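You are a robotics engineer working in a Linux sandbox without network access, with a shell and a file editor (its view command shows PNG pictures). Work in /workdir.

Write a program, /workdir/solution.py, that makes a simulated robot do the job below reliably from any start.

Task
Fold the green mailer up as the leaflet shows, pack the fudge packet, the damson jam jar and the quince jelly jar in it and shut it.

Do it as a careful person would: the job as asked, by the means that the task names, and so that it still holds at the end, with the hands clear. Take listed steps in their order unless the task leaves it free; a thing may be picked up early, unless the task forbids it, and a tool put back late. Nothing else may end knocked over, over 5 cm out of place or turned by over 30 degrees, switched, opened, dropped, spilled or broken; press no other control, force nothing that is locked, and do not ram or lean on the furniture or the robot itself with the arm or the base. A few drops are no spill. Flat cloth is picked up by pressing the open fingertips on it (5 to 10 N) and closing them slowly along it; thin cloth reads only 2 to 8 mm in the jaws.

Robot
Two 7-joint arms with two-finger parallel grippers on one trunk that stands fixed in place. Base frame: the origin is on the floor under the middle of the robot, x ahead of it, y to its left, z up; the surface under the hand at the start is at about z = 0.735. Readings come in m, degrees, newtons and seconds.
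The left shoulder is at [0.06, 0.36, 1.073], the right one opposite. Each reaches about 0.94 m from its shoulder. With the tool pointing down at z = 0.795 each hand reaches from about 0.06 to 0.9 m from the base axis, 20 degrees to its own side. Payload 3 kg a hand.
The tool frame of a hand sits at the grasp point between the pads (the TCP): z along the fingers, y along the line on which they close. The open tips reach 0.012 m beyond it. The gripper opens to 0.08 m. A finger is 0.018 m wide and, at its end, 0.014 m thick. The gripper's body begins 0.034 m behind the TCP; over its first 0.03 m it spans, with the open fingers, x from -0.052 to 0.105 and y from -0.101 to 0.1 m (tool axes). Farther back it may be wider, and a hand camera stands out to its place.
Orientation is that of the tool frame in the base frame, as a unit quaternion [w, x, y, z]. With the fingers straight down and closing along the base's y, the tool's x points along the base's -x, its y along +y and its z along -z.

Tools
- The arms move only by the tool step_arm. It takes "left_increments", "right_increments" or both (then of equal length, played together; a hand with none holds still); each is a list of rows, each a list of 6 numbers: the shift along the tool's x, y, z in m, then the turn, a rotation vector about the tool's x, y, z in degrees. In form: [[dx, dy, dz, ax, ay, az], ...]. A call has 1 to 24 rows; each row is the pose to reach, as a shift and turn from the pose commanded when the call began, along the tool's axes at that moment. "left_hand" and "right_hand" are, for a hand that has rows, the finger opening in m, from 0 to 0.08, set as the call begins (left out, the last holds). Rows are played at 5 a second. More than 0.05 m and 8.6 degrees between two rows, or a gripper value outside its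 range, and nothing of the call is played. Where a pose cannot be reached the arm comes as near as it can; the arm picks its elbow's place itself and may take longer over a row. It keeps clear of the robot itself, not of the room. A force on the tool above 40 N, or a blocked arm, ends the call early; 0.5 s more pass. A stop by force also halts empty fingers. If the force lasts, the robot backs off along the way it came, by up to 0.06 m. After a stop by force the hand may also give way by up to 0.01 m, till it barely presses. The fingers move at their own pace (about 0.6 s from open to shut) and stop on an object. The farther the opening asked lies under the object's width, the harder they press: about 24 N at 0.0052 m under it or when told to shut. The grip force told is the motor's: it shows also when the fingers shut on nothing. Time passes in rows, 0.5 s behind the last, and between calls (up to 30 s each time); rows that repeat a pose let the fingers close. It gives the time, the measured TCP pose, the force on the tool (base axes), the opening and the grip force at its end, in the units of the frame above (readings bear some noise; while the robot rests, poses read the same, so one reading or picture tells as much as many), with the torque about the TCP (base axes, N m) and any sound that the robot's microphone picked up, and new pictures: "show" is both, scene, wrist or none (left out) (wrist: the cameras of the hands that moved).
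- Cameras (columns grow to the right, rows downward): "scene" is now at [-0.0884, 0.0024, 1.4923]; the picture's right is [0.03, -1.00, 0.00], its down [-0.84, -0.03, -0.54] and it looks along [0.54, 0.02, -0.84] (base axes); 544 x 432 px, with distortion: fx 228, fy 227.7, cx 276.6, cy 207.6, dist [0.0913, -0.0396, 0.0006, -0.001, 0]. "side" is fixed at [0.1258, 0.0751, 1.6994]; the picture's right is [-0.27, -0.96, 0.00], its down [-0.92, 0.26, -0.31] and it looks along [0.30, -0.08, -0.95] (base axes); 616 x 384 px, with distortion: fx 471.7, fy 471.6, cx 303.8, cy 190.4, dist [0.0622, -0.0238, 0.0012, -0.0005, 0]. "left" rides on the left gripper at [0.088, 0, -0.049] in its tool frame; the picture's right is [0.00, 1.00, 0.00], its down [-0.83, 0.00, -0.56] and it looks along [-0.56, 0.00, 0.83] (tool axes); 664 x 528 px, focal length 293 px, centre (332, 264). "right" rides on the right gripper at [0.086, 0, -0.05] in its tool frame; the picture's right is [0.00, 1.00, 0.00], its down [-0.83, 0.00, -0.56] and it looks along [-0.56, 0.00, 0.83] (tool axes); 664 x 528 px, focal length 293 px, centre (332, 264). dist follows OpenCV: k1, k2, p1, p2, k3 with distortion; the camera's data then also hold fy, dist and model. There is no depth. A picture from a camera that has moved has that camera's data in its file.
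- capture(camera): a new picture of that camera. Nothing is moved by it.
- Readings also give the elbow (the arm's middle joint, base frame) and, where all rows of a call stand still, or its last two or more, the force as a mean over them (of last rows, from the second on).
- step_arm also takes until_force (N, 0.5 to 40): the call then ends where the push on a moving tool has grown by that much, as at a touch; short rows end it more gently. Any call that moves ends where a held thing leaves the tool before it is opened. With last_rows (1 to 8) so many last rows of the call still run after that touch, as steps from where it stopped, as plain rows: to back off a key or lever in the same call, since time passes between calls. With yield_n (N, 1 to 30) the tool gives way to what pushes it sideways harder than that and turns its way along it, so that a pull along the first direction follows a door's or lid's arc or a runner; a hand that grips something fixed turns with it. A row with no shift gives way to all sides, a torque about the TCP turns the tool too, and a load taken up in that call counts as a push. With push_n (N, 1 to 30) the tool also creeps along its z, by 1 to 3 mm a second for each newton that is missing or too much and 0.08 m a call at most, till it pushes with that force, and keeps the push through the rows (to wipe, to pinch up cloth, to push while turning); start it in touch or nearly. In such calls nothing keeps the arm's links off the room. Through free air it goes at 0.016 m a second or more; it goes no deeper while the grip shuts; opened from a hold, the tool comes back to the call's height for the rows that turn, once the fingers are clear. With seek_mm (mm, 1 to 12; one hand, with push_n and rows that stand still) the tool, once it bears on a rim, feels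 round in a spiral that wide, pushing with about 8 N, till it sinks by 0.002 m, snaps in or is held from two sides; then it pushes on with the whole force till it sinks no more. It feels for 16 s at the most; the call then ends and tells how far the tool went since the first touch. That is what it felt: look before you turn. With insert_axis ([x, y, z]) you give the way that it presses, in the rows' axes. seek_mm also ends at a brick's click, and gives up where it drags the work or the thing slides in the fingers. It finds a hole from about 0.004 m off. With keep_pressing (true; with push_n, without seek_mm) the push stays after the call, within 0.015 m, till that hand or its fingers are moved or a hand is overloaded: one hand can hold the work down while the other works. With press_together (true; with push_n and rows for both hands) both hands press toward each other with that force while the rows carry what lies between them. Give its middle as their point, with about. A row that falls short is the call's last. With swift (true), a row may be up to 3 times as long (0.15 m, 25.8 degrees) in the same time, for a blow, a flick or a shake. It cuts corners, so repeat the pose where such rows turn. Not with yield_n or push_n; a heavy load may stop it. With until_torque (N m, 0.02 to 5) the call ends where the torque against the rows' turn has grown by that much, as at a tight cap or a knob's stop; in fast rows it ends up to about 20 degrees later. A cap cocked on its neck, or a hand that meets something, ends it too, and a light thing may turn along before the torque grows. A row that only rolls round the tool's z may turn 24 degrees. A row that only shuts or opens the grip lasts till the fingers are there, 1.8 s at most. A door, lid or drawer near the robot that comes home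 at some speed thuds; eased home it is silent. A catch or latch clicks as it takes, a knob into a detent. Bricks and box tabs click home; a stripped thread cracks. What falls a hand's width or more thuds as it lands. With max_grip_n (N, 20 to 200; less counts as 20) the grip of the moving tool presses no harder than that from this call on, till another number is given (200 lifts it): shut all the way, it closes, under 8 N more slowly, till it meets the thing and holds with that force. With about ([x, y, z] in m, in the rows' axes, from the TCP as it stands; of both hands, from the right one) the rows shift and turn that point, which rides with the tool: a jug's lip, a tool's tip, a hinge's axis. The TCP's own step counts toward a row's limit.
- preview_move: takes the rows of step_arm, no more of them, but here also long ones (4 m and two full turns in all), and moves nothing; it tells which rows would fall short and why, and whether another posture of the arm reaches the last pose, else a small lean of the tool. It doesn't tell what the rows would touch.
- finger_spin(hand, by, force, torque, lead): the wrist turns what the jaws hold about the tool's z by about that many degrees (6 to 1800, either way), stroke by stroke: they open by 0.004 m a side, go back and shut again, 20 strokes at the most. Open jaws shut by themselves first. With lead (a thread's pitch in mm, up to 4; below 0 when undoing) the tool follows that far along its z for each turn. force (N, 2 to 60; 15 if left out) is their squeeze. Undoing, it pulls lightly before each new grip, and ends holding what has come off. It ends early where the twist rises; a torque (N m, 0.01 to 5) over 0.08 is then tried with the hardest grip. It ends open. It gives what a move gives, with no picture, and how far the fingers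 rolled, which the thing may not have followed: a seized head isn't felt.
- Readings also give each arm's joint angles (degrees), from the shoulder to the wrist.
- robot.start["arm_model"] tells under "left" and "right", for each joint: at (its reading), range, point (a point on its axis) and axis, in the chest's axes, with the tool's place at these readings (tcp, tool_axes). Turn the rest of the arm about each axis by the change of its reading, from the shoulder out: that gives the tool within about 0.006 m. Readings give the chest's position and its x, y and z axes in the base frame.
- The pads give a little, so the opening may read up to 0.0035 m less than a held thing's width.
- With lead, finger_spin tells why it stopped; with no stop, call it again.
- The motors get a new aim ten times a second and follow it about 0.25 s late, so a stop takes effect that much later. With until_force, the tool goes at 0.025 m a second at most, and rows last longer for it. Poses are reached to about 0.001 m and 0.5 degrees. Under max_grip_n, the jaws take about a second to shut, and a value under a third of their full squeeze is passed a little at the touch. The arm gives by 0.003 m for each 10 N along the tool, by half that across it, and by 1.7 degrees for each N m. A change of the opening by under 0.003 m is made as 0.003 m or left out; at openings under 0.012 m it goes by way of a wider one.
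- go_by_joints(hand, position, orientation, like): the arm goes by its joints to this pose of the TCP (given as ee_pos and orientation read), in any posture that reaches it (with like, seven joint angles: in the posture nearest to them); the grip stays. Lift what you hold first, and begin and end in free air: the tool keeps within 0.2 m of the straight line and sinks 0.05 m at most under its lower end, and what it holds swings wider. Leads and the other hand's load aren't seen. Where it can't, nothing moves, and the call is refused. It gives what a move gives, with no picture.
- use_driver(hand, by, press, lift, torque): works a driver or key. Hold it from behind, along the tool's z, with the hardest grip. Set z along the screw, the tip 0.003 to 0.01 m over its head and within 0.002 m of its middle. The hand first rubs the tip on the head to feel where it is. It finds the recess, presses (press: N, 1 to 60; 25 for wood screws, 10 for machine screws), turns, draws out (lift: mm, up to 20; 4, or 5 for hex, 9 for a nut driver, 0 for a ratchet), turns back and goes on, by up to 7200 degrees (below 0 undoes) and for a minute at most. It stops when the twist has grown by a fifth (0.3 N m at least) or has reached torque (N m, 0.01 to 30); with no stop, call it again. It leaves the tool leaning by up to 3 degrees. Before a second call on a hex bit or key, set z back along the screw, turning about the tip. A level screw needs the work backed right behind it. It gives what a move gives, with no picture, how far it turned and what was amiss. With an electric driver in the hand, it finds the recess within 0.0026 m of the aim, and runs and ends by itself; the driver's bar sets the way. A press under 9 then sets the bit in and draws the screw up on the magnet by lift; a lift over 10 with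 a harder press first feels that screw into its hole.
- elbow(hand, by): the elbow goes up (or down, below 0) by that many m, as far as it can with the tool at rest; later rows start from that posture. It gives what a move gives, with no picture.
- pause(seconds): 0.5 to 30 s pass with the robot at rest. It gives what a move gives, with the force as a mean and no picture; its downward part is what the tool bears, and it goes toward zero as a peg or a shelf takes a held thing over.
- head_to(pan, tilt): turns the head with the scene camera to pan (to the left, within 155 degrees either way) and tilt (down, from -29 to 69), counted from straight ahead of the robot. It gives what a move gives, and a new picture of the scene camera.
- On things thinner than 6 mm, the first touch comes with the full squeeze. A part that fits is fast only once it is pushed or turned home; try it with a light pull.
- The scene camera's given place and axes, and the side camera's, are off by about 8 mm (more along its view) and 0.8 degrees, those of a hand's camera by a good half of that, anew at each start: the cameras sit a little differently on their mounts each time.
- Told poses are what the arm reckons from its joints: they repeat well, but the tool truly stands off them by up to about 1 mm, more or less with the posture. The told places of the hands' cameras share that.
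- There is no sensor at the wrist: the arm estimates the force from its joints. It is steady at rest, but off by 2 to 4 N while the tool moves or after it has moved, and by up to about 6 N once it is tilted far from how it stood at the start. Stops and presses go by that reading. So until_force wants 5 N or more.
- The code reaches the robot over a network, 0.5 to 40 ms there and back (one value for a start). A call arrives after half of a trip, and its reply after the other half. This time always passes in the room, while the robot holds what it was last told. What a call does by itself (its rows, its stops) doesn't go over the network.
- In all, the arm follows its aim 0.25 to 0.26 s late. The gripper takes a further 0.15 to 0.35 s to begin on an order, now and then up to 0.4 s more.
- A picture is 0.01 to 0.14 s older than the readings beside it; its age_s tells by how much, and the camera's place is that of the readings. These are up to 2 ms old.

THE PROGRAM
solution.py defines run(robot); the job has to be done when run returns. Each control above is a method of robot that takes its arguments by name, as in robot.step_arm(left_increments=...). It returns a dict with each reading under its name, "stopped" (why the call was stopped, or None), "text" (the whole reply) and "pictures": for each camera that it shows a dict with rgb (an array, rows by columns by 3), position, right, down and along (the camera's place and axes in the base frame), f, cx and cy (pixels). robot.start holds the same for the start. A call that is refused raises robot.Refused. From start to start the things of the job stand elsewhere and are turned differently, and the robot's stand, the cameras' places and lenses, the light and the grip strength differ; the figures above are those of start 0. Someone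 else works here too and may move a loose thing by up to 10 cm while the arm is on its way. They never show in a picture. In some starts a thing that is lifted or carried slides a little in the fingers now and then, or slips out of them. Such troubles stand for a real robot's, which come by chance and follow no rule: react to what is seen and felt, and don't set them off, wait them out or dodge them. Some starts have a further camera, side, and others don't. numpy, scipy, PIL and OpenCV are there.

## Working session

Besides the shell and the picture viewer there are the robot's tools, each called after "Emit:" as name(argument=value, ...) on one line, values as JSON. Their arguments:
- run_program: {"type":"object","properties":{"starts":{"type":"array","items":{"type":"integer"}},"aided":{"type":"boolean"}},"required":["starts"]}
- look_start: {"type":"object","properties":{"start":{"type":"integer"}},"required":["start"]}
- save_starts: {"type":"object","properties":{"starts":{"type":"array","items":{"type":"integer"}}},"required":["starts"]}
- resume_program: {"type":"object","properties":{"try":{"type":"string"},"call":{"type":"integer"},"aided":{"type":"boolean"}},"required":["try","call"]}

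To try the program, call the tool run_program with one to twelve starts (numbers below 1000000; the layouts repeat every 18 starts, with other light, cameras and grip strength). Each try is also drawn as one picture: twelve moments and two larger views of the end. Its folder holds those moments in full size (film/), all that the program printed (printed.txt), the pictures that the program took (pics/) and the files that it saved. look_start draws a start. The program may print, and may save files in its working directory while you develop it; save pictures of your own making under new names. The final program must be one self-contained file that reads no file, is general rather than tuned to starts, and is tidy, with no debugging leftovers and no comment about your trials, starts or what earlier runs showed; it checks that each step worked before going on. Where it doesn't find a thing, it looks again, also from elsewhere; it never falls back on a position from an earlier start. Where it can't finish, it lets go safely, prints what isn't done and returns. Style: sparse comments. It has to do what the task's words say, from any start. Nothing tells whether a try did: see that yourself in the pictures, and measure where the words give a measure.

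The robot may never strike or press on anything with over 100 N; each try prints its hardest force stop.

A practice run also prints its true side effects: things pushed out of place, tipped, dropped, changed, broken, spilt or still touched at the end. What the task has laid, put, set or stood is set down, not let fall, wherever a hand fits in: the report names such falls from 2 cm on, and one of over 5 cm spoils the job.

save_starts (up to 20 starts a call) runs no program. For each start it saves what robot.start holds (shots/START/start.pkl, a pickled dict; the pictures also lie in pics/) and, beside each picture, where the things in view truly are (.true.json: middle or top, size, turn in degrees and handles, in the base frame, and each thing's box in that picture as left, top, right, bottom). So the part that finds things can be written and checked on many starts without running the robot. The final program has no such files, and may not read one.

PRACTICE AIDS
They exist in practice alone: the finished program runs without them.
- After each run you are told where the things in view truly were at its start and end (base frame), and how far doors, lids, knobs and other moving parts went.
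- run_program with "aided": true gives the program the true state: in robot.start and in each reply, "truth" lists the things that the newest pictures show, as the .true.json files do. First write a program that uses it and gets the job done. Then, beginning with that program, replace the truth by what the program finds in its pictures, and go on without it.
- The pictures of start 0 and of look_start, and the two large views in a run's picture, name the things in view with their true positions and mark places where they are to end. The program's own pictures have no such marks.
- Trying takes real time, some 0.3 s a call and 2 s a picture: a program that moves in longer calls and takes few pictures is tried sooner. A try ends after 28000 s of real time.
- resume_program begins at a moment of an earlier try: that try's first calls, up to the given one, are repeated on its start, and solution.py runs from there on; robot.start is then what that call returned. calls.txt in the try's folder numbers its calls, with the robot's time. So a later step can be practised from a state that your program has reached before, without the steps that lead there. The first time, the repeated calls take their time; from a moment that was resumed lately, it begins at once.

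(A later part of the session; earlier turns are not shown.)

```bash
cd /workdir; ls runs/172_start86 runs/172_start86/film; cat runs/172_start86/printed.txt; tail -50 runs/172_start86/calls.txt | cut -c1-200; cat p/e_shut.py
```

```text
runs/172_start86:
calls.txt
film
film.png
pics
printed.txt
solution.py

runs/172_start86/film:
00_0s.png
01_62s.png
02_102s.png
03_153s.png
04_224s.png
05_338s.png
06_494s.png
07_601s.png
08_691s.png
09_768s.png
10_863s.png
11_949s.png
Stopped: the arm met something. Not done: shut the lid
468 872.8 s go_by_joints
469 873.8 s step_arm
470 874.9 s step_arm
471 879.6 s step_arm
472 880.7 s step_arm
473 882.0 s step_arm
474 883.6 s step_arm
475 885.7 s step_arm
476 886.8 s step_arm
477 888.4 s step_arm
478 890.2 s step_arm
479 891.3 s step_arm
480 893.2 s step_arm
481 896.3 s step_arm
482 898.1 s step_arm
483 900.2 s step_arm
484 902.1 s step_arm
485 902.8 s step_arm
486 904.1 s go_by_joints
487 904.1 s capture
488 904.1 s capture
489 906.1 s go_by_joints
490 906.9 s step_arm
491 908.0 s step_arm
492 910.7 s step_arm
493 912.4 s step_arm
494 913.2 s step_arm
495 915.1 s go_by_joints
496 915.1 s capture
497 915.1 s capture
498 916.6 s go_by_joints
499 919.7 s step_arm
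500 920.5 s step_arm
501 921.2 s step_arm
502 921.9 s step_arm
503 922.6 s step_arm
504 923.4 s step_arm
505 924.1 s step_arm
506 929.2 s step_arm
507 932.2 s step_arm
508 933.2 s step_arm
509 935.0 s step_arm
510 935.9 s step_arm
511 938.0 s step_arm
512 939.8 s step_arm
513 940.7 s step_arm
514 942.0 s go_by_joints
515 944.2 s step_arm
516 945.9 s step_arm
517 948.5 s go_by_joints


LID = vec(0, 50, 0)


def above(s, lean=0):
    return rx(lean) @ hand(90 - 90 * s, 90 - 90 * s, 10)


def hold_flap(rig, s):
    h = WORKER[s]
    rig.travel(h, at(above(s), LID + (0, 0, 185)), 250, 40, 25)
    pinch(rig, h)


def swing(R, hinge, outward, a, jaws, gap=0):
    """The pose in which the front finger has carried a tab round its hinge by that angle."""
    along, normal = outward * cs(a) - vec(0, sn(a), 0), outward * sn(a) + vec(0, cs(a), 0)
    return at(R, hinge + 38 * along + normal * (1.5 + gap + 7 * abs(cs(a))) + vec(0, jaws / 2 + 7, 0))


def crease_wing(rig, s, last):
    """One finger carries the wing round, then the jaws squeeze it toward the lid, down to that last opening."""
    h, R, hinge, outward = WORKER[s], sideways(s, 86), LID + (s * 79.6, 0, 112), vec(s, 0, 0)
    start = swing(R, hinge, outward, 0, 60, 14)
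    rig.travel(h, shifted(start, s * 50, 0, 0), 200, 60, 25)
    rig.go(h, start, *[swing(R, hinge, outward, a, 60) for a in range(10, 121, 10)], step=8)
    rig.go(h, at(R, hinge + (-28 * s, -5, 0)), step=5)
    for jaws in (44, 30, 17, 10, 0):
        if jaws >= last:
            middle = max(jaws / 2 - 35, min(2 - jaws / 2, -1.5))
            rig.go(h, *[at(R, hinge + (-28 * s, middle, 0))] * 3, jaws=jaws, step=5)


def leave_wing(rig, s):
    rig.grip(WORKER[s], 60)
    rig.by(WORKER[s], s * 90, 0, 0, step=15)
    rest(rig, WORKER[s])


def vee(lid, flap, jaws=29):
    """The pose in which one fingertip bears on the lid and the other on the flap."""
    R, folds = above(-1, .85 * lid), {'back': 89.5, 'lid': lid, 'flap': flap}
    ridge, across = on('lid', folds, 15, 206.6), R[:, 1] * np.sign(R[1, 1])
    normals = -np.array([panel(k, folds)[0][1:, 2] for k in ('lid', 'flap')])
    yz = np.linalg.solve(normals, 1.5 - jaws / 2 * (normals @ across[1:]) * (1, -1))
    return at(R, ridge + (0, *yz))


def crease_wings(rig):
    """The second wing stays pinched against the lid, which holds the lid up while the flap is creased."""
    see(rig)
    hold_flap(rig, 1)
    crease_wing(rig, -1, 17)
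    rig.call('pause', seconds=10)
    leave_wing(rig, -1)
    rig.grip('left', 40)
    rig.by('left', 0, 0, 60)
    rest(rig, 'left')
    see(rig, wingL=92)
    check(rig, wingL=75)
    hold_flap(rig, -1)
    crease_wing(rig, 1, 0)


def crease_flap(rig):
    """A finger carries the flap round, and the open jaws then hold it against the lid."""
    h, R, hinge, up = 'right', above(-1), LID + (15, 0, 159), vec(0, 0, 1)
    rig.grip(h, 60)
    rig.by(h, 0, 0, 45, step=15)
    start = swing(R, hinge, up, 0, 60, 12)
    rig.go(h, shifted(start, 0, 0, 35), start, step=15)
    rig.go(h, *[swing(R, hinge, up, a, 60) for a in range(10, 111, 10)], step=8)
    rig.go(h, *[vee(-1, 112)] * 4, jaws=29, step=5)
    leave_wing(rig, 1)


def ease_wing(rig):
    """The wing that was pinched flat keeps more than a right angle, so a pad draws its tip outward again."""
    R = rz(-40) @ sideways(1, 86)

    def pose(a, reach=11, gap=0):
        return at(R, on('wingR', {**rig.box, 'wingR': a}, 133, 163) + rz(-40) @ vec(-reach, 30 - gap, 0))

    see(rig, 'left', 'scene', wingR=102, flap=110)
    check(rig, wingR=75, flap=95)
    rig.travel('left', pose(103, -45, 12), 170, 60, 25)
    rig.go('left', pose(103, 11, 12), pose(103), pose(99), pose(96), step=8)
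    look(rig,'eased',*CAMERAS,only=ONLY)  #D
    rig.go('left', pose(96, 11, 12), pose(96, -45, 12), step=12)
    rest(rig, 'left')


def tuck(rig):
    """The left hand pins the box and the right steers the flap in behind the front wall."""
    def press(lid, lean):
        R = above(-1, lean)
        return at(R, on('lid', {'back': 89.5, 'lid': lid}, 15, 189, -1.5), y=14.5 * np.sign(R[1, 1]))

    R = sideways(1, 80)
    rig.jump('left', at(R, (220, 0, 150)), 25)
    rig.go('left', at(R, (120, -5, 95)), at(R, (87.5, -5, 83)), jaws=44, step=12)
    rig.probe('left', (0, 0, -2), 10, 9)
    rig.go('right', *[vee(lid, 114) for lid in np.linspace(6, 60, 20)], step=6)
    look(rig,'L60','right','scene',only=ONLY)  #D
    rig.go('right', press(63, 45), press(67, 30), press(72, 15), press(80, 8), press(86, 3), step=3, swing=5)
    bear(rig, 'right', 18)
    print('pressed', rig.pose('right')[0][2] - press(86, 3)[0][2])  #D
    if rig.pose('right')[0][2] > press(86, 3)[0][2] - 2:
        raise Trouble('the lid does not go home')
    rig.call('pause', seconds=30)
    rig.by('right', 0, 0, 70, step=10)
    rig.by('left', 40, 0, 40)
    rest(rig, *HANDS)


def see_lid(rig):
    """Measures the lid, which is either down or has sprung up again."""
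    def guess(lid, flap):
        rig.box.update(lid=lid, flap=flap)
        return fit(pictures, rig.box, dict(x=15, y=15, yaw=8, lid=10, flap=10)), dict(rig.box)

    pictures = snap(rig)
    quality, best = max(guess(90, 90), guess(68, 78), key=lambda g: g[0])
    rig.box.update(best)
    error(rig, f'lid {quality:.2f}')  #D
    if quality < .6:
        raise Trouble('the mailer does not look as it should')
    rig.frame(best['x'], best['y'], best['yaw'])
    return best['lid']


def shut(rig):
    see(rig, 'left', 'scene', wingR=95)
    check(rig, wingR=75, flap=95)
    tuck(rig)
    if see_lid(rig) < 80:
        raise Trouble('the lid does not stay down')
```

View /workdir/runs/172_start86/film.png

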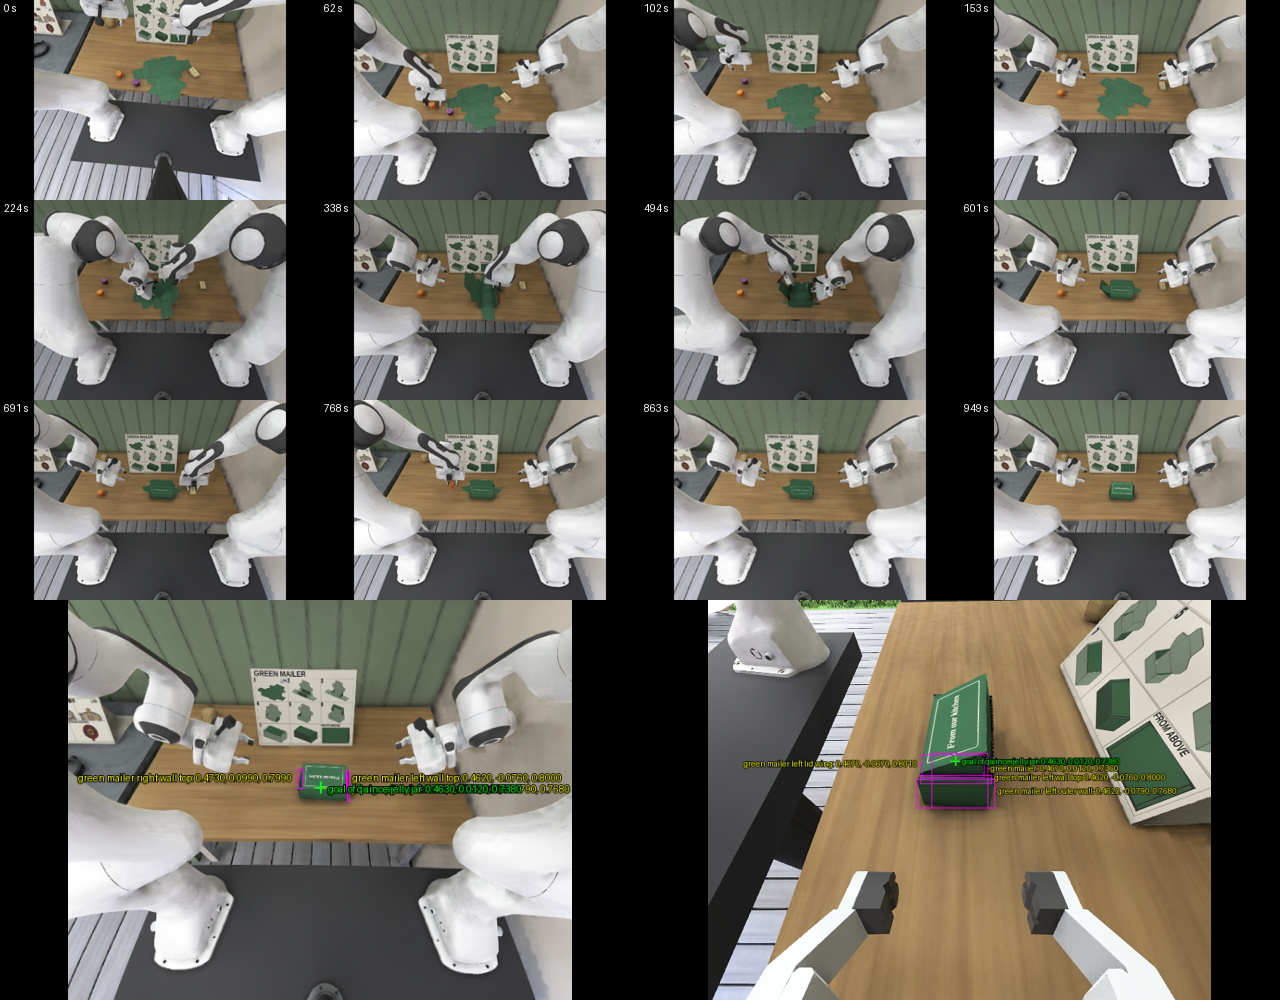

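```bash
cd /workdir; sed -n '360,470p' runs/172_start86/calls.txt | awk '{printf "%s %s %s | ", $1,$2,substr($4,1,6)} END{print ""}'; ls runs/172_start86/pics | grep png | tail -75 | tr '\n' ' '; echo; sed -n '350,440p' runs/172_start92/calls.txt | awk '{printf "%s %s %s | ", $1,$2,substr($4,1,6)} END{print ""}'; cat p/xf.py; cat p/mk.py
```

```text
360 696.1 step_a | 361 698.7 step_a | 362 699.4 step_a | 363 701.1 step_a | 364 702.7 step_a | 365 703.9 step_a | 366 708.8 go_by_ | 367 715.1 go_by_ | 368 716.4 step_a | 369 717.1 step_a | 370 717.1 captur | 371 718.1 step_a | 372 718.1 captur | 373 718.8 step_a | 374 720.6 step_a | 375 722.9 step_a | 376 724.1 step_a | 377 725.6 step_a | 378 729.3 step_a | 379 729.3 captur | 380 729.4 captur | 381 730.8 step_a | 382 732.6 go_by_ | 383 733.8 step_a | 384 736.8 step_a | 385 738.5 step_a | 386 740.0 step_a | 387 741.4 step_a | 388 742.5 step_a | 389 747.4 go_by_ | 390 747.4 captur | 391 747.5 captur | 392 753.5 go_by_ | 393 754.8 step_a | 394 755.5 step_a | 395 755.5 captur | 396 756.5 step_a | 397 756.5 captur | 398 757.3 step_a | 399 759.0 step_a | 400 761.5 step_a | 401 762.7 step_a | 402 764.2 step_a | 403 767.9 step_a | 404 767.9 captur | 405 768.0 captur | 406 769.4 step_a | 407 771.1 go_by_ | 408 772.2 step_a | 409 775.5 step_a | 410 776.7 step_a | 411 778.5 step_a | 412 779.8 step_a | 413 780.9 step_a | 414 785.9 go_by_ | 415 785.9 captur | 416 786.0 captur | 417 786.0 captur | 418 786.2 captur | 419 786.3 captur | 420 786.3 captur | 421 786.4 captur | 422 791.4 go_by_ | 423 793.0 step_a | 424 795.4 step_a | 425 796.7 step_a | 426 797.9 step_a | 427 802.9 go_by_ | 428 802.9 captur | 429 802.9 captur | 430 808.0 go_by_ | 431 809.3 step_a | 432 811.8 step_a | 433 813.1 step_a | 434 814.3 step_a | 435 819.3 go_by_ | 436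 819.3 captur | 437 819.3 captur | 438 819.4 captur | 439 820.5 step_a | 440 823.5 go_by_ | 441 824.8 step_a | 442 825.9 step_a | 443 827.8 step_a | 444 829.0 go_by_ | 445 830.0 step_a | 446 831.8 step_a | 447 836.5 step_a | 448 837.7 step_a | 449 839.0 step_a | 450 840.5 step_a | 451 841.9 step_a | 452 852.4 pause | 453 854.1 step_a | 454 855.8 step_a | 455 856.5 step_a | 456 857.8 go_by_ | 457 859.5 step_a | 458 860.4 step_a | 459 863.4 go_by_ | 460 863.4 captur | 461 863.5 captur | 462 863.5 captur | 463 864.6 step_a | 464 867.4 go_by_ | 465 868.7 step_a | 466 869.8 step_a | 467 871.7 step_a | 468 872.8 go_by_ | 469 873.8 step_a | 470 874.9 step_a | 
015_right.png 018_right.png 020_right.png 025_left.png 027_left.png 045_left.png 048_left.png 068_right.png 070_right.png 086_left.png 087_right.png 088_scene.png 101_left.png 102_right.png 103_scene.png 116_left.png 117_right.png 118_scene.png 130_left.png 131_right.png 132_scene.png 137_right.png 138_scene.png 196_left.png 197_scene.png 203_left.png 204_right.png 205_scene.png 212_left.png 213_scene.png 235_left.png 236_scene.png 247_right.png 248_scene.png 270_right.png 271_scene.png 333_left.png 334_right.png 335_scene.png 376_left.png 377_right.png 378_scene.png 382_right.png 384_right.png 392_left.png 393_scene.png 406_left.png 408_left.png 416_right.png 417_scene.png 427_left.png 428_right.png 432_left.png 434_left.png 442_right.png 443_scene.png 453_left.png 454_right.png 455_scene.png 456_left.png 457_right.png 458_left.png 459_right.png 466_left.png 467_right.png 474_left.png 475_right.png 476_scene.png 499_left.png 500_right.png 501_scene.png 526_left.png 527_scene.png 535_left.png 536_scene.png 
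350 678.3 step_a | 351 678.4 captur | 352 678.4 captur | 353 679.9 step_a | 354 681.3 go_by_ | 355 682.4 step_a | 356 684.8 step_a | 357 685.6 step_a | 358 687.1 step_a | 359 688.6 step_a | 360 689.8 step_a | 361 694.5 go_by_ | 362 700.9 go_by_ | 363 702.1 step_a | 364 702.8 step_a | 365 702.9 captur | 366 703.8 step_a | 367 703.8 captur | 368 704.6 step_a | 369 706.4 step_a | 370 708.7 step_a | 371 709.8 step_a | 372 711.4 step_a | 373 715.1 step_a | 374 715.1 captur | 375 715.2 captur | 376 716.6 step_a | 377 718.5 go_by_ | 378 719.6 step_a | 379 722.6 step_a | 380 724.4 step_a | 381 725.9 step_a | 382 727.2 step_a | 383 728.4 step_a | 384 733.3 go_by_ | 385 733.3 captur | 386 733.4 captur | 387 739.4 go_by_ | 388 740.7 step_a | 389 741.4 step_a | 390 741.4 captur | 391 742.4 step_a | 392 742.4 captur | 393 743.2 step_a | 394 745.0 step_a | 395 747.3 step_a | 396 748.4 step_a | 397 750.0 step_a | 398 753.7 step_a | 399 753.7 captur | 400 753.8 captur | 401 755.2 step_a | 402 757.0 go_by_ | 403 758.2 step_a | 404 761.2 step_a | 405 762.3 step_a | 406 764.1 step_a | 407 765.4 step_a | 408 766.5 step_a | 409 771.4 go_by_ | 410 771.4 captur | 411 771.5 captur | 412 771.5 captur | 413 771.6 captur | 414 771.6 captur | 415 772.7 step_a | 416 775.8 go_by_ | 417 777.0 step_a | 418 778.1 step_a | 419 780.1 step_a | 420 781.3 go_by_ | 421 782.8 step_a | 422 783.9 step_a | 423 788.6 step_a | 424 789.8 step_a | 425 791.1 step_a | 426 792.6 step_a | 427 794.0 step_a | 428 804.5 pause | 429 806.2 step_a | 430 807.9 step_a | 431 808.7 step_a | 432 809.9 go_by_ | 433 811.6 step_a | 434 812.6 step_a | 435 815.5 go_by_ | 436 815.5 captur | 437 815.6 captur | 438 815.6 captur | 439 816.7 step_a | 440 819.5 go_by_ | 
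def items_in(rig):
    pose,folds=true_box()
    print('   items',' '.join(f"{it.name[:3]}{(rz(-pose[2])@(vec(*x['centre'])*1000-vec(*pose[:2],735))).round(1)}t{x['tilt']}"+'?'*(it.name not in NEW) for it in rig.items for x in [TH.get(it.name)] if x))
_look=look
def look(rig,tag,*cams,only=None):
    _look(rig,tag,*cams,only=only)
    if TH and tag in('L60','eased','in'): items_in(rig)
_rl=raise_lid
def raise_lid(rig,s,slope):
    _rl(rig,s,slope); look(rig,'raised',*CAMERAS,only='front back lid topL outL')
#!/usr/bin/env python3
"""mk.py [stop=STAGE] [run=N from=STAGE] [v=1] [x=extra.py]"""
import sys,json,glob
a=dict(x.split('=') for x in sys.argv[1:])
files='a_base v_eye w_look x_item b_flat c_side d_pack e_shut y_main z_dbg'.split()
s=''.join(open(f'/workdir/p/{f}.py').read() for f in files)
if 'x' in a: s+=open('/workdir/p/'+a['x']).read()
if 'stop' in a: s+=f"STOP={a['stop']!r}\n"
if 'v' in a: s+="VERBOSE=True\n"
if 'run' in a:
    d=glob.glob(f"/workdir/runs/{int(a['run']):03d}_"+('start'+a['s'] if 's' in a else '*'))[0]; S=json.load(open(d+'/states.json'))[a['from']]
    s+=f"RESUME={(a.get('as',a['from']),S)!r}\n"; print(d.split('/')[-1],S['call'])
open('/workdir/solution.py','w').write(s); compile(s,'s','exec')
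```

```bash
cd /workdir; python3 - <<'E'
import cv2,numpy as np
d='runs/172_start86/pics/'
names='427_left 428_right 442_right 456_left 457_right 458_left 459_right 466_left 467_right'.split()
ims=[]
for n in names:
    im=cv2.imread(d+n+'.png')[40:304,166:498]
    im=cv2.resize(np.clip((im/255.)**.6*255,0,255).astype('uint8'),(498,396),interpolation=cv2.INTER_CUBIC); cv2.putText(im,n,(5,20),0,.7,(0,0,255),2); ims.append(im)
cv2.imwrite('/tmp/o.png',np.vstack([np.hstack(ims[i:i+3]) for i in (0,3,6)]))
E
cat p/a_base.py
```

```text
"""Folds a roll-end mailer from its flat blank, packs it and shuts it. Lengths are in mm, angles in degrees."""
import re
from contextlib import suppress

import cv2
import numpy as np
from scipy.ndimage import map_coordinates
from scipy.spatial.transform import Rotation

TABLE, MIDDLE, TIP = 735.0, 10.0, 12.3
DOWN = np.diag([-1.0, 1.0, -1.0])
HANDS = ('left', 'right')
CAMERAS = (*HANDS, 'scene')
SIGN = {'left': 1, 'right': -1}
# Corners of the gripper's body, plug and camera in the tool frame.
BULK = np.array([(x, s * y, z) for s in (-1, 1) for x, y, z in (
    (-20, 100, -34), (20, 100, -34), (-32, 100, -92), (32, 100, -92), (-52, 17, -40), (72, 16, -36), (108, 16, -36))])


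class Trouble(Exception):
    """A step did not come out as planned."""


class Dropped(Trouble):
    """The card slipped out of the jaws."""


def vec(*a):
    return np.array(a, float)


def cs(a):
    return np.cos(np.radians(a))


def sn(a):
    return np.sin(np.radians(a))


def wrap(a, period=360):
    return (a + period / 2) % period - period / 2


def turn(axis, a):
    x, y, z = axis
    k = np.array([[0, -z, y], [z, 0, -x], [-y, x, 0.0]])
    return np.eye(3) + sn(a) * k + (1 - cs(a)) * k @ k


def rx(a):
    return turn((1, 0, 0), a)


def ry(a):
    return turn((0, 1, 0), a)


def rz(a):
    return turn((0, 0, 1), a)


def hand(camera, toward=0, lean=0):
    """Fingers down, camera at one azimuth, the wrist leaning toward another."""
    return turn((-sn(toward), cs(toward), 0), lean) @ rz(camera - 180) @ DOWN


def at(R, point, x=0, y=0):
    """The pose that puts the point x, y of the fingertips' end face there."""
    return np.asarray(point, float) - R @ vec(x, y, TIP), R


def shifted(pose, *d):
    return pose[0] + vec(*d), pose[1]


# Parent panel, point and axis of each crease, in the mailer's own frame: x along the base, y toward the lid.
HINGES = {'front': ('base', (0, -49), (-1, 0)), 'back': ('base', (0, 49), (1, 0)),
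          'lid': ('back', (0, 112), (1, 0)), 'flap': ('lid', (0, 206.6), (1, 0))}
for _end, _s in (('L', -1), ('R', 1)):
    for _name, _parent, _x in (('fear', 'front', 87.4), ('bear', 'back', 87.4), ('out', 'base', 90.8),
                               ('top', 'out' + _end, 153.8), ('in', 'top' + _end, 160.6), ('wing', 'lid', 79.6)):
        HINGES[_name + _end] = (_parent, (_s * _x, 0), (0, -_s))


def panel(name, folds):
    if name == 'base':
        return np.eye(3), vec(0, 0, 1.5)
    parent, point, axis = HINGES[name]
    R, t = panel(parent, folds)
    Q, point = turn((*axis, 0), folds.get(name, 0)), vec(*point, 0)
    return R @ Q, t + R @ (point - Q @ point)


def tipping(a):
    """Rolls the mailer backward about the crease of its back wall."""
    crease = vec(0, 49, 1.5)
    return rx(-a), crease - rx(-a) @ crease


def on(name, folds, x, y, z=0):
    """Where a point of the flat blank is once the card is folded."""
    R, t = panel(name, folds)
    return R @ vec(x, y, z) + t


def against(R, name, folds, x, y, face=-1, gap=0):
    """The pose in which the shut fingertips touch a panel's outer (-1) or inner face."""
    normal = panel(name, folds)[0][:, 2] * face
    off = 1.5 + gap + 9 * abs(normal @ R[:, 0]) + 14 * abs(normal @ R[:, 1])
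    return at(R, on(name, folds, x, y) + normal * off)


class Rig:
    """The two arms, moved in mm in a frame that lies on the table."""

    def __init__(self, robot):
        self.robot, self.now = robot, robot.start
        self.frame()
        self.goal = {h: self.measured(h) for h in HANDS}
        self.heard, self.clicks, self.load = '', 0, None
        self.mounts = {camera: np.zeros(6) for camera in CAMERAS}
        self.box, *self.items = things()
        self.folds = {}
        self.site, self.turning, self.wall = vec(470, 60), None, -np.inf
        self.arms = {h: {k: np.array(v, float) for k, v in self.now['arm_model'][h].items()} for h in HANDS}
        self.chest = 1000 * vec(*self.now['chest position']), np.array(self.now['chest axes']).T

    def call(self, name, **kw):
        reply = getattr(self.robot, name)(**kw)
        if 'left_ee_pos' in reply:
            self.now = reply
        self.clicks += 'click' in reply.get('text', '')
        return reply

    def frame(self, x=0, y=0, yaw=0, tip=0):
        R, t = tipping(tip)
        self.where, self.origin, self.axes = vec(x, y, yaw, tip), vec(x, y, TABLE) + rz(yaw) @ t, rz(yaw) @ R

    def measured(self, h):
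        w, x, y, z = self.now[h + '_orientation']
        return 1000 * vec(*self.now[h + '_ee_pos']), Rotation.from_quat([x, y, z, w]).as_matrix()

    def local(self, pose):
        return self.axes.T @ (pose[0] - self.origin), self.axes.T @ pose[1]

    def world(self, pose):
        return self.origin + self.axes @ pose[0], self.axes @ pose[1]

    def pose(self, h):
        return self.local(self.measured(h))

    def aim(self, h):
        return self.local(self.goal[h])

    def force(self, h):
        return self.axes.T @ vec(*self.now[h + '_wrist_force'])

    def opening(self, h):
        return 1000 * self.now[h + '_opening']

    def pinches(self, h):
        return 1.5 < self.opening(h) < 9

    def rows(self, paths, step, swing):
        """Cuts paths with equally many poses into rows that are played together."""
        rows, last = {h: [] for h in paths}, dict(self.goal)
        for poses in zip(*paths.values()):
            ends = {h: self.world(p) for h, p in zip(paths, poses)}
            spin = {h: Rotation.from_matrix(last[h][1].T @ R).as_rotvec() for h, (_, R) in ends.items()}
            n = max(max(np.linalg.norm(ends[h][0] - last[h][0]) / step, np.degrees(np.linalg.norm(spin[h])) / swing)
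                    for h in ends)
            n = max(1, int(np.ceil(n - 1e-6)))
            for h, (p, _) in ends.items():
                p0, R0 = last[h]
                rows[h] += [(p0 + (p - p0) * i / n, R0 @ Rotation.from_rotvec(spin[h] * i / n).as_matrix())
                            for i in range(1, n + 1)]
            last.update(ends)
        return rows

    def move(self, paths, step=40, swing=8, jaws=None, strict=True, holder=None, **kw):
        """Follows the paths, while the holder keeps the card. Unless strict, a stop or a pose out of reach only ends it."""
        rows, jaws = self.rows(paths, step, swing), jaws or {}
        self.heard = ''
        if min((BULK @ R[2]).min() + p[2] for h in rows for p, R in rows[h]) < TABLE - 1:
            raise Trouble('the hand would meet the table')
        args = {h + '_hand': jaws[h] / 1000 for h in jaws if jaws[h] is not None}
        jolts = 0
        for _ in range(40):
            for h in paths:
                p0, R0 = self.goal[h]
                args[h + '_increments'] = [
                    np.r_[R0.T @ (p - p0) / 1000, Rotation.from_matrix(R0.T @ R).as_rotvec(degrees=True)].tolist()
                    for p, R in rows[h][:24]]
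            reply = self.call('step_arm', **args, **kw)
            self.heard += reply['text']
            if holder and self.opening(holder) < 1.5:
                trace(self, reply); print('  DROPPED')  #D
                self.goal.update({h: self.measured(h) for h in paths})
                raise Dropped('the mailer slipped out of the jaws')
            stop, short = reply['stopped'], 'as far as the arm can' in reply['text']
            if not stop and not short:
                self.goal.update({h: rows[h][:24][-1] for h in paths})
                rows, args = {h: rows[h][24:] for h in paths}, {}
                if not any(rows.values()):
                    return True
                continue
            trace(self, reply)  #D
            wanted, self.goal = self.goal, {h: self.measured(h) for h in HANDS}
            # A stop also relaxes the idle hand, which has to bear down again.
            for h in set(HANDS) - set(paths):
                if np.linalg.norm(wanted[h][0] - self.goal[h][0]) > 1.5:
                    self.go(h, self.local(wanted[h]), step=3, strict=strict)
            if not strict:
                return False
            # Card that gives way between the jaws is taken for a lost load, and one jolt may be card that caught.
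            jolts += 'left the tool' not in (stop or '')
            if short or jolts > 1:
                raise Trouble('a pose is out of reach' if short else 'the arm met something')
            done = int(re.search(r'row (\d+)', stop + reply['text']).group(1)) - 1
            rows = self.rows({h: [*map(self.local, rows[h][done:])] for h in paths}, step, swing)
        raise Trouble('the arm keeps being stopped')

    def go(self, h, *poses, step=40, swing=8, jaws=None, **kw):
        return self.move({h: poses}, step, swing, {h: jaws}, **kw)

    def by(self, h, *d, **kw):
        return self.go(h, shifted(self.aim(h), *d), **kw)

    def grip(self, h, jaws, rows=4, **kw):
        return self.go(h, *[self.aim(h)] * rows, jaws=jaws, **kw)

    def probe(self, h, step, most, force=4):
        """Goes on in steps until the hand bears on something; the first step has to be free."""
        way = vec(*step) / np.linalg.norm(step)
        self.by(h, *step)
        free = self.force(h)
        for _ in range(most):
            self.by(h, *step)
            if (free - self.force(h)) @ way > force:
                return self.pose(h)[0]
        raise Trouble('nothing was felt where it should be')

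    def chain(self, h, q):
        """The joints' places and axes, and the tool's pose, at these joint angles."""
        model = self.arms[h]
        R, t, points, spins = self.chest[1], self.chest[0], [], []
        for point, axis, a in zip(1000 * model['point'], model['axis'], q - model['at']):
            points.append(R @ point + t)
            spins.append(R @ axis / np.linalg.norm(axis))
            Q = turn(spins[-1], a)
            R, t = Q @ R, Q @ (t - points[-1]) + points[-1]
        return np.array(points), np.array(spins), R @ (1000 * model['tcp']) + t, R @ model['tool_axes'].T

    def room(self, h, q):
        """How far the elbow and the forearm stay from the wall at the table's right end."""
        p, spin, _, _ = self.chain(h, q)
        bulges = p[3] + 55 * spin[3], p[3] - 55 * spin[3], p[5] - 80 * spin[5], p[5] - 80 * spin[5] - 150 * spin[4], p[5]
        return min(b[1] for b in bulges) - 55 - self.wall

    def solve(self, h, pose, q):
        low, high = self.arms[h]['range'].T
        for _ in range(40):
            points, spins, tcp, R = self.chain(h, q)
            miss = np.r_[pose[0] - tcp, 300 * Rotation.from_matrix(pose[1] @ R.T).as_rotvec()]
            if np.linalg.norm(miss) < 1:
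                cramp = np.maximum(0, 40 - np.minimum(q - low, high - q)).sum()
                return abs(q[4]) + 3 * cramp + 5 * max(0, 10 - q[5]), [*map(float, q)]
            J = np.vstack([np.cross(spins, tcp - points).T, 300 * spins.T])
            J[:, 2] = 0
            d = np.degrees(J.T @ np.linalg.solve(J @ J.T + 100 * np.eye(6), miss))
            q = np.clip(q + d * min(1, 20 / np.abs(d).max()), low + 3, high - 3)
        return np.inf, []

    def posture(self, h, pose, swivel=0):
        """How cramped a pose in the base frame is, and its joint angles with the elbow up and clear of the wall."""
        found = [(np.inf, [])]
        for other in swivel, 25 - swivel, -30, -60:
            cost, q = min(self.solve(h, pose, vec(0, 25, other, 130, q5, 40, q7)) for q5, q7 in (
                (0, -30), (70, -130), (-70, 60), (70, 20), (-70, -100), (130, -140), (-130, -20)))
            if q:
                lack = max(0, 20 - self.room(h, q))
                found.append((cost + abs(other - swivel) + 20 * lack, q))
                if not lack:
                    break
        return min(found)

    def jump(self, h, pose, swivel=0):
        """A long way through free air, gone by the joints so that the elbow does not wander."""
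        p, R = self.world(pose)
        x, y, z, w = map(float, Rotation.from_matrix(R).as_quat())
        like = self.posture(h, (p, R), swivel)[1]
        if not like:
            print('  NO POSTURE', h, p.round())  #D
            return self.go(h, pose)
        try:
            reply = self.call('go_by_joints', hand=h, position=[*map(float, p / 1000)], orientation=[w, x, y, z], like=like)
        except self.robot.Refused:
            print('  REFUSED jump', h, p.round())  #D
            return self.go(h, pose)
        self.goal[h] = self.measured(h)
        if np.abs(vec(*like) - self.now[h + '_joint angles']).max() > 30: print('  POSTURE', np.round(like)); say(self, '', h)  #D
        if reply['stopped']:
            trace(self, reply)  #D
            raise Trouble('the arm met something')

    def rise(self, h, height, step=40):
        p, R = self.aim(h)
        if p[2] < height - 1:
            self.go(h, (vec(*p[:2], height), R), step=step)

    def travel(self, h, pose, height, jaws=None, swivel=0):
        """Up to that height, across, and down to the pose."""
        self.rise(h, height)
        self.jump(h, (vec(*pose[0][:2], max(height, pose[0][2])), pose[1]), swivel)
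        self.go(h, (vec(*pose[0][:2], min(max(height, pose[0][2]), pose[0][2] + 35)), pose[1]), jaws=jaws)
        self.go(h, pose, step=12)
```

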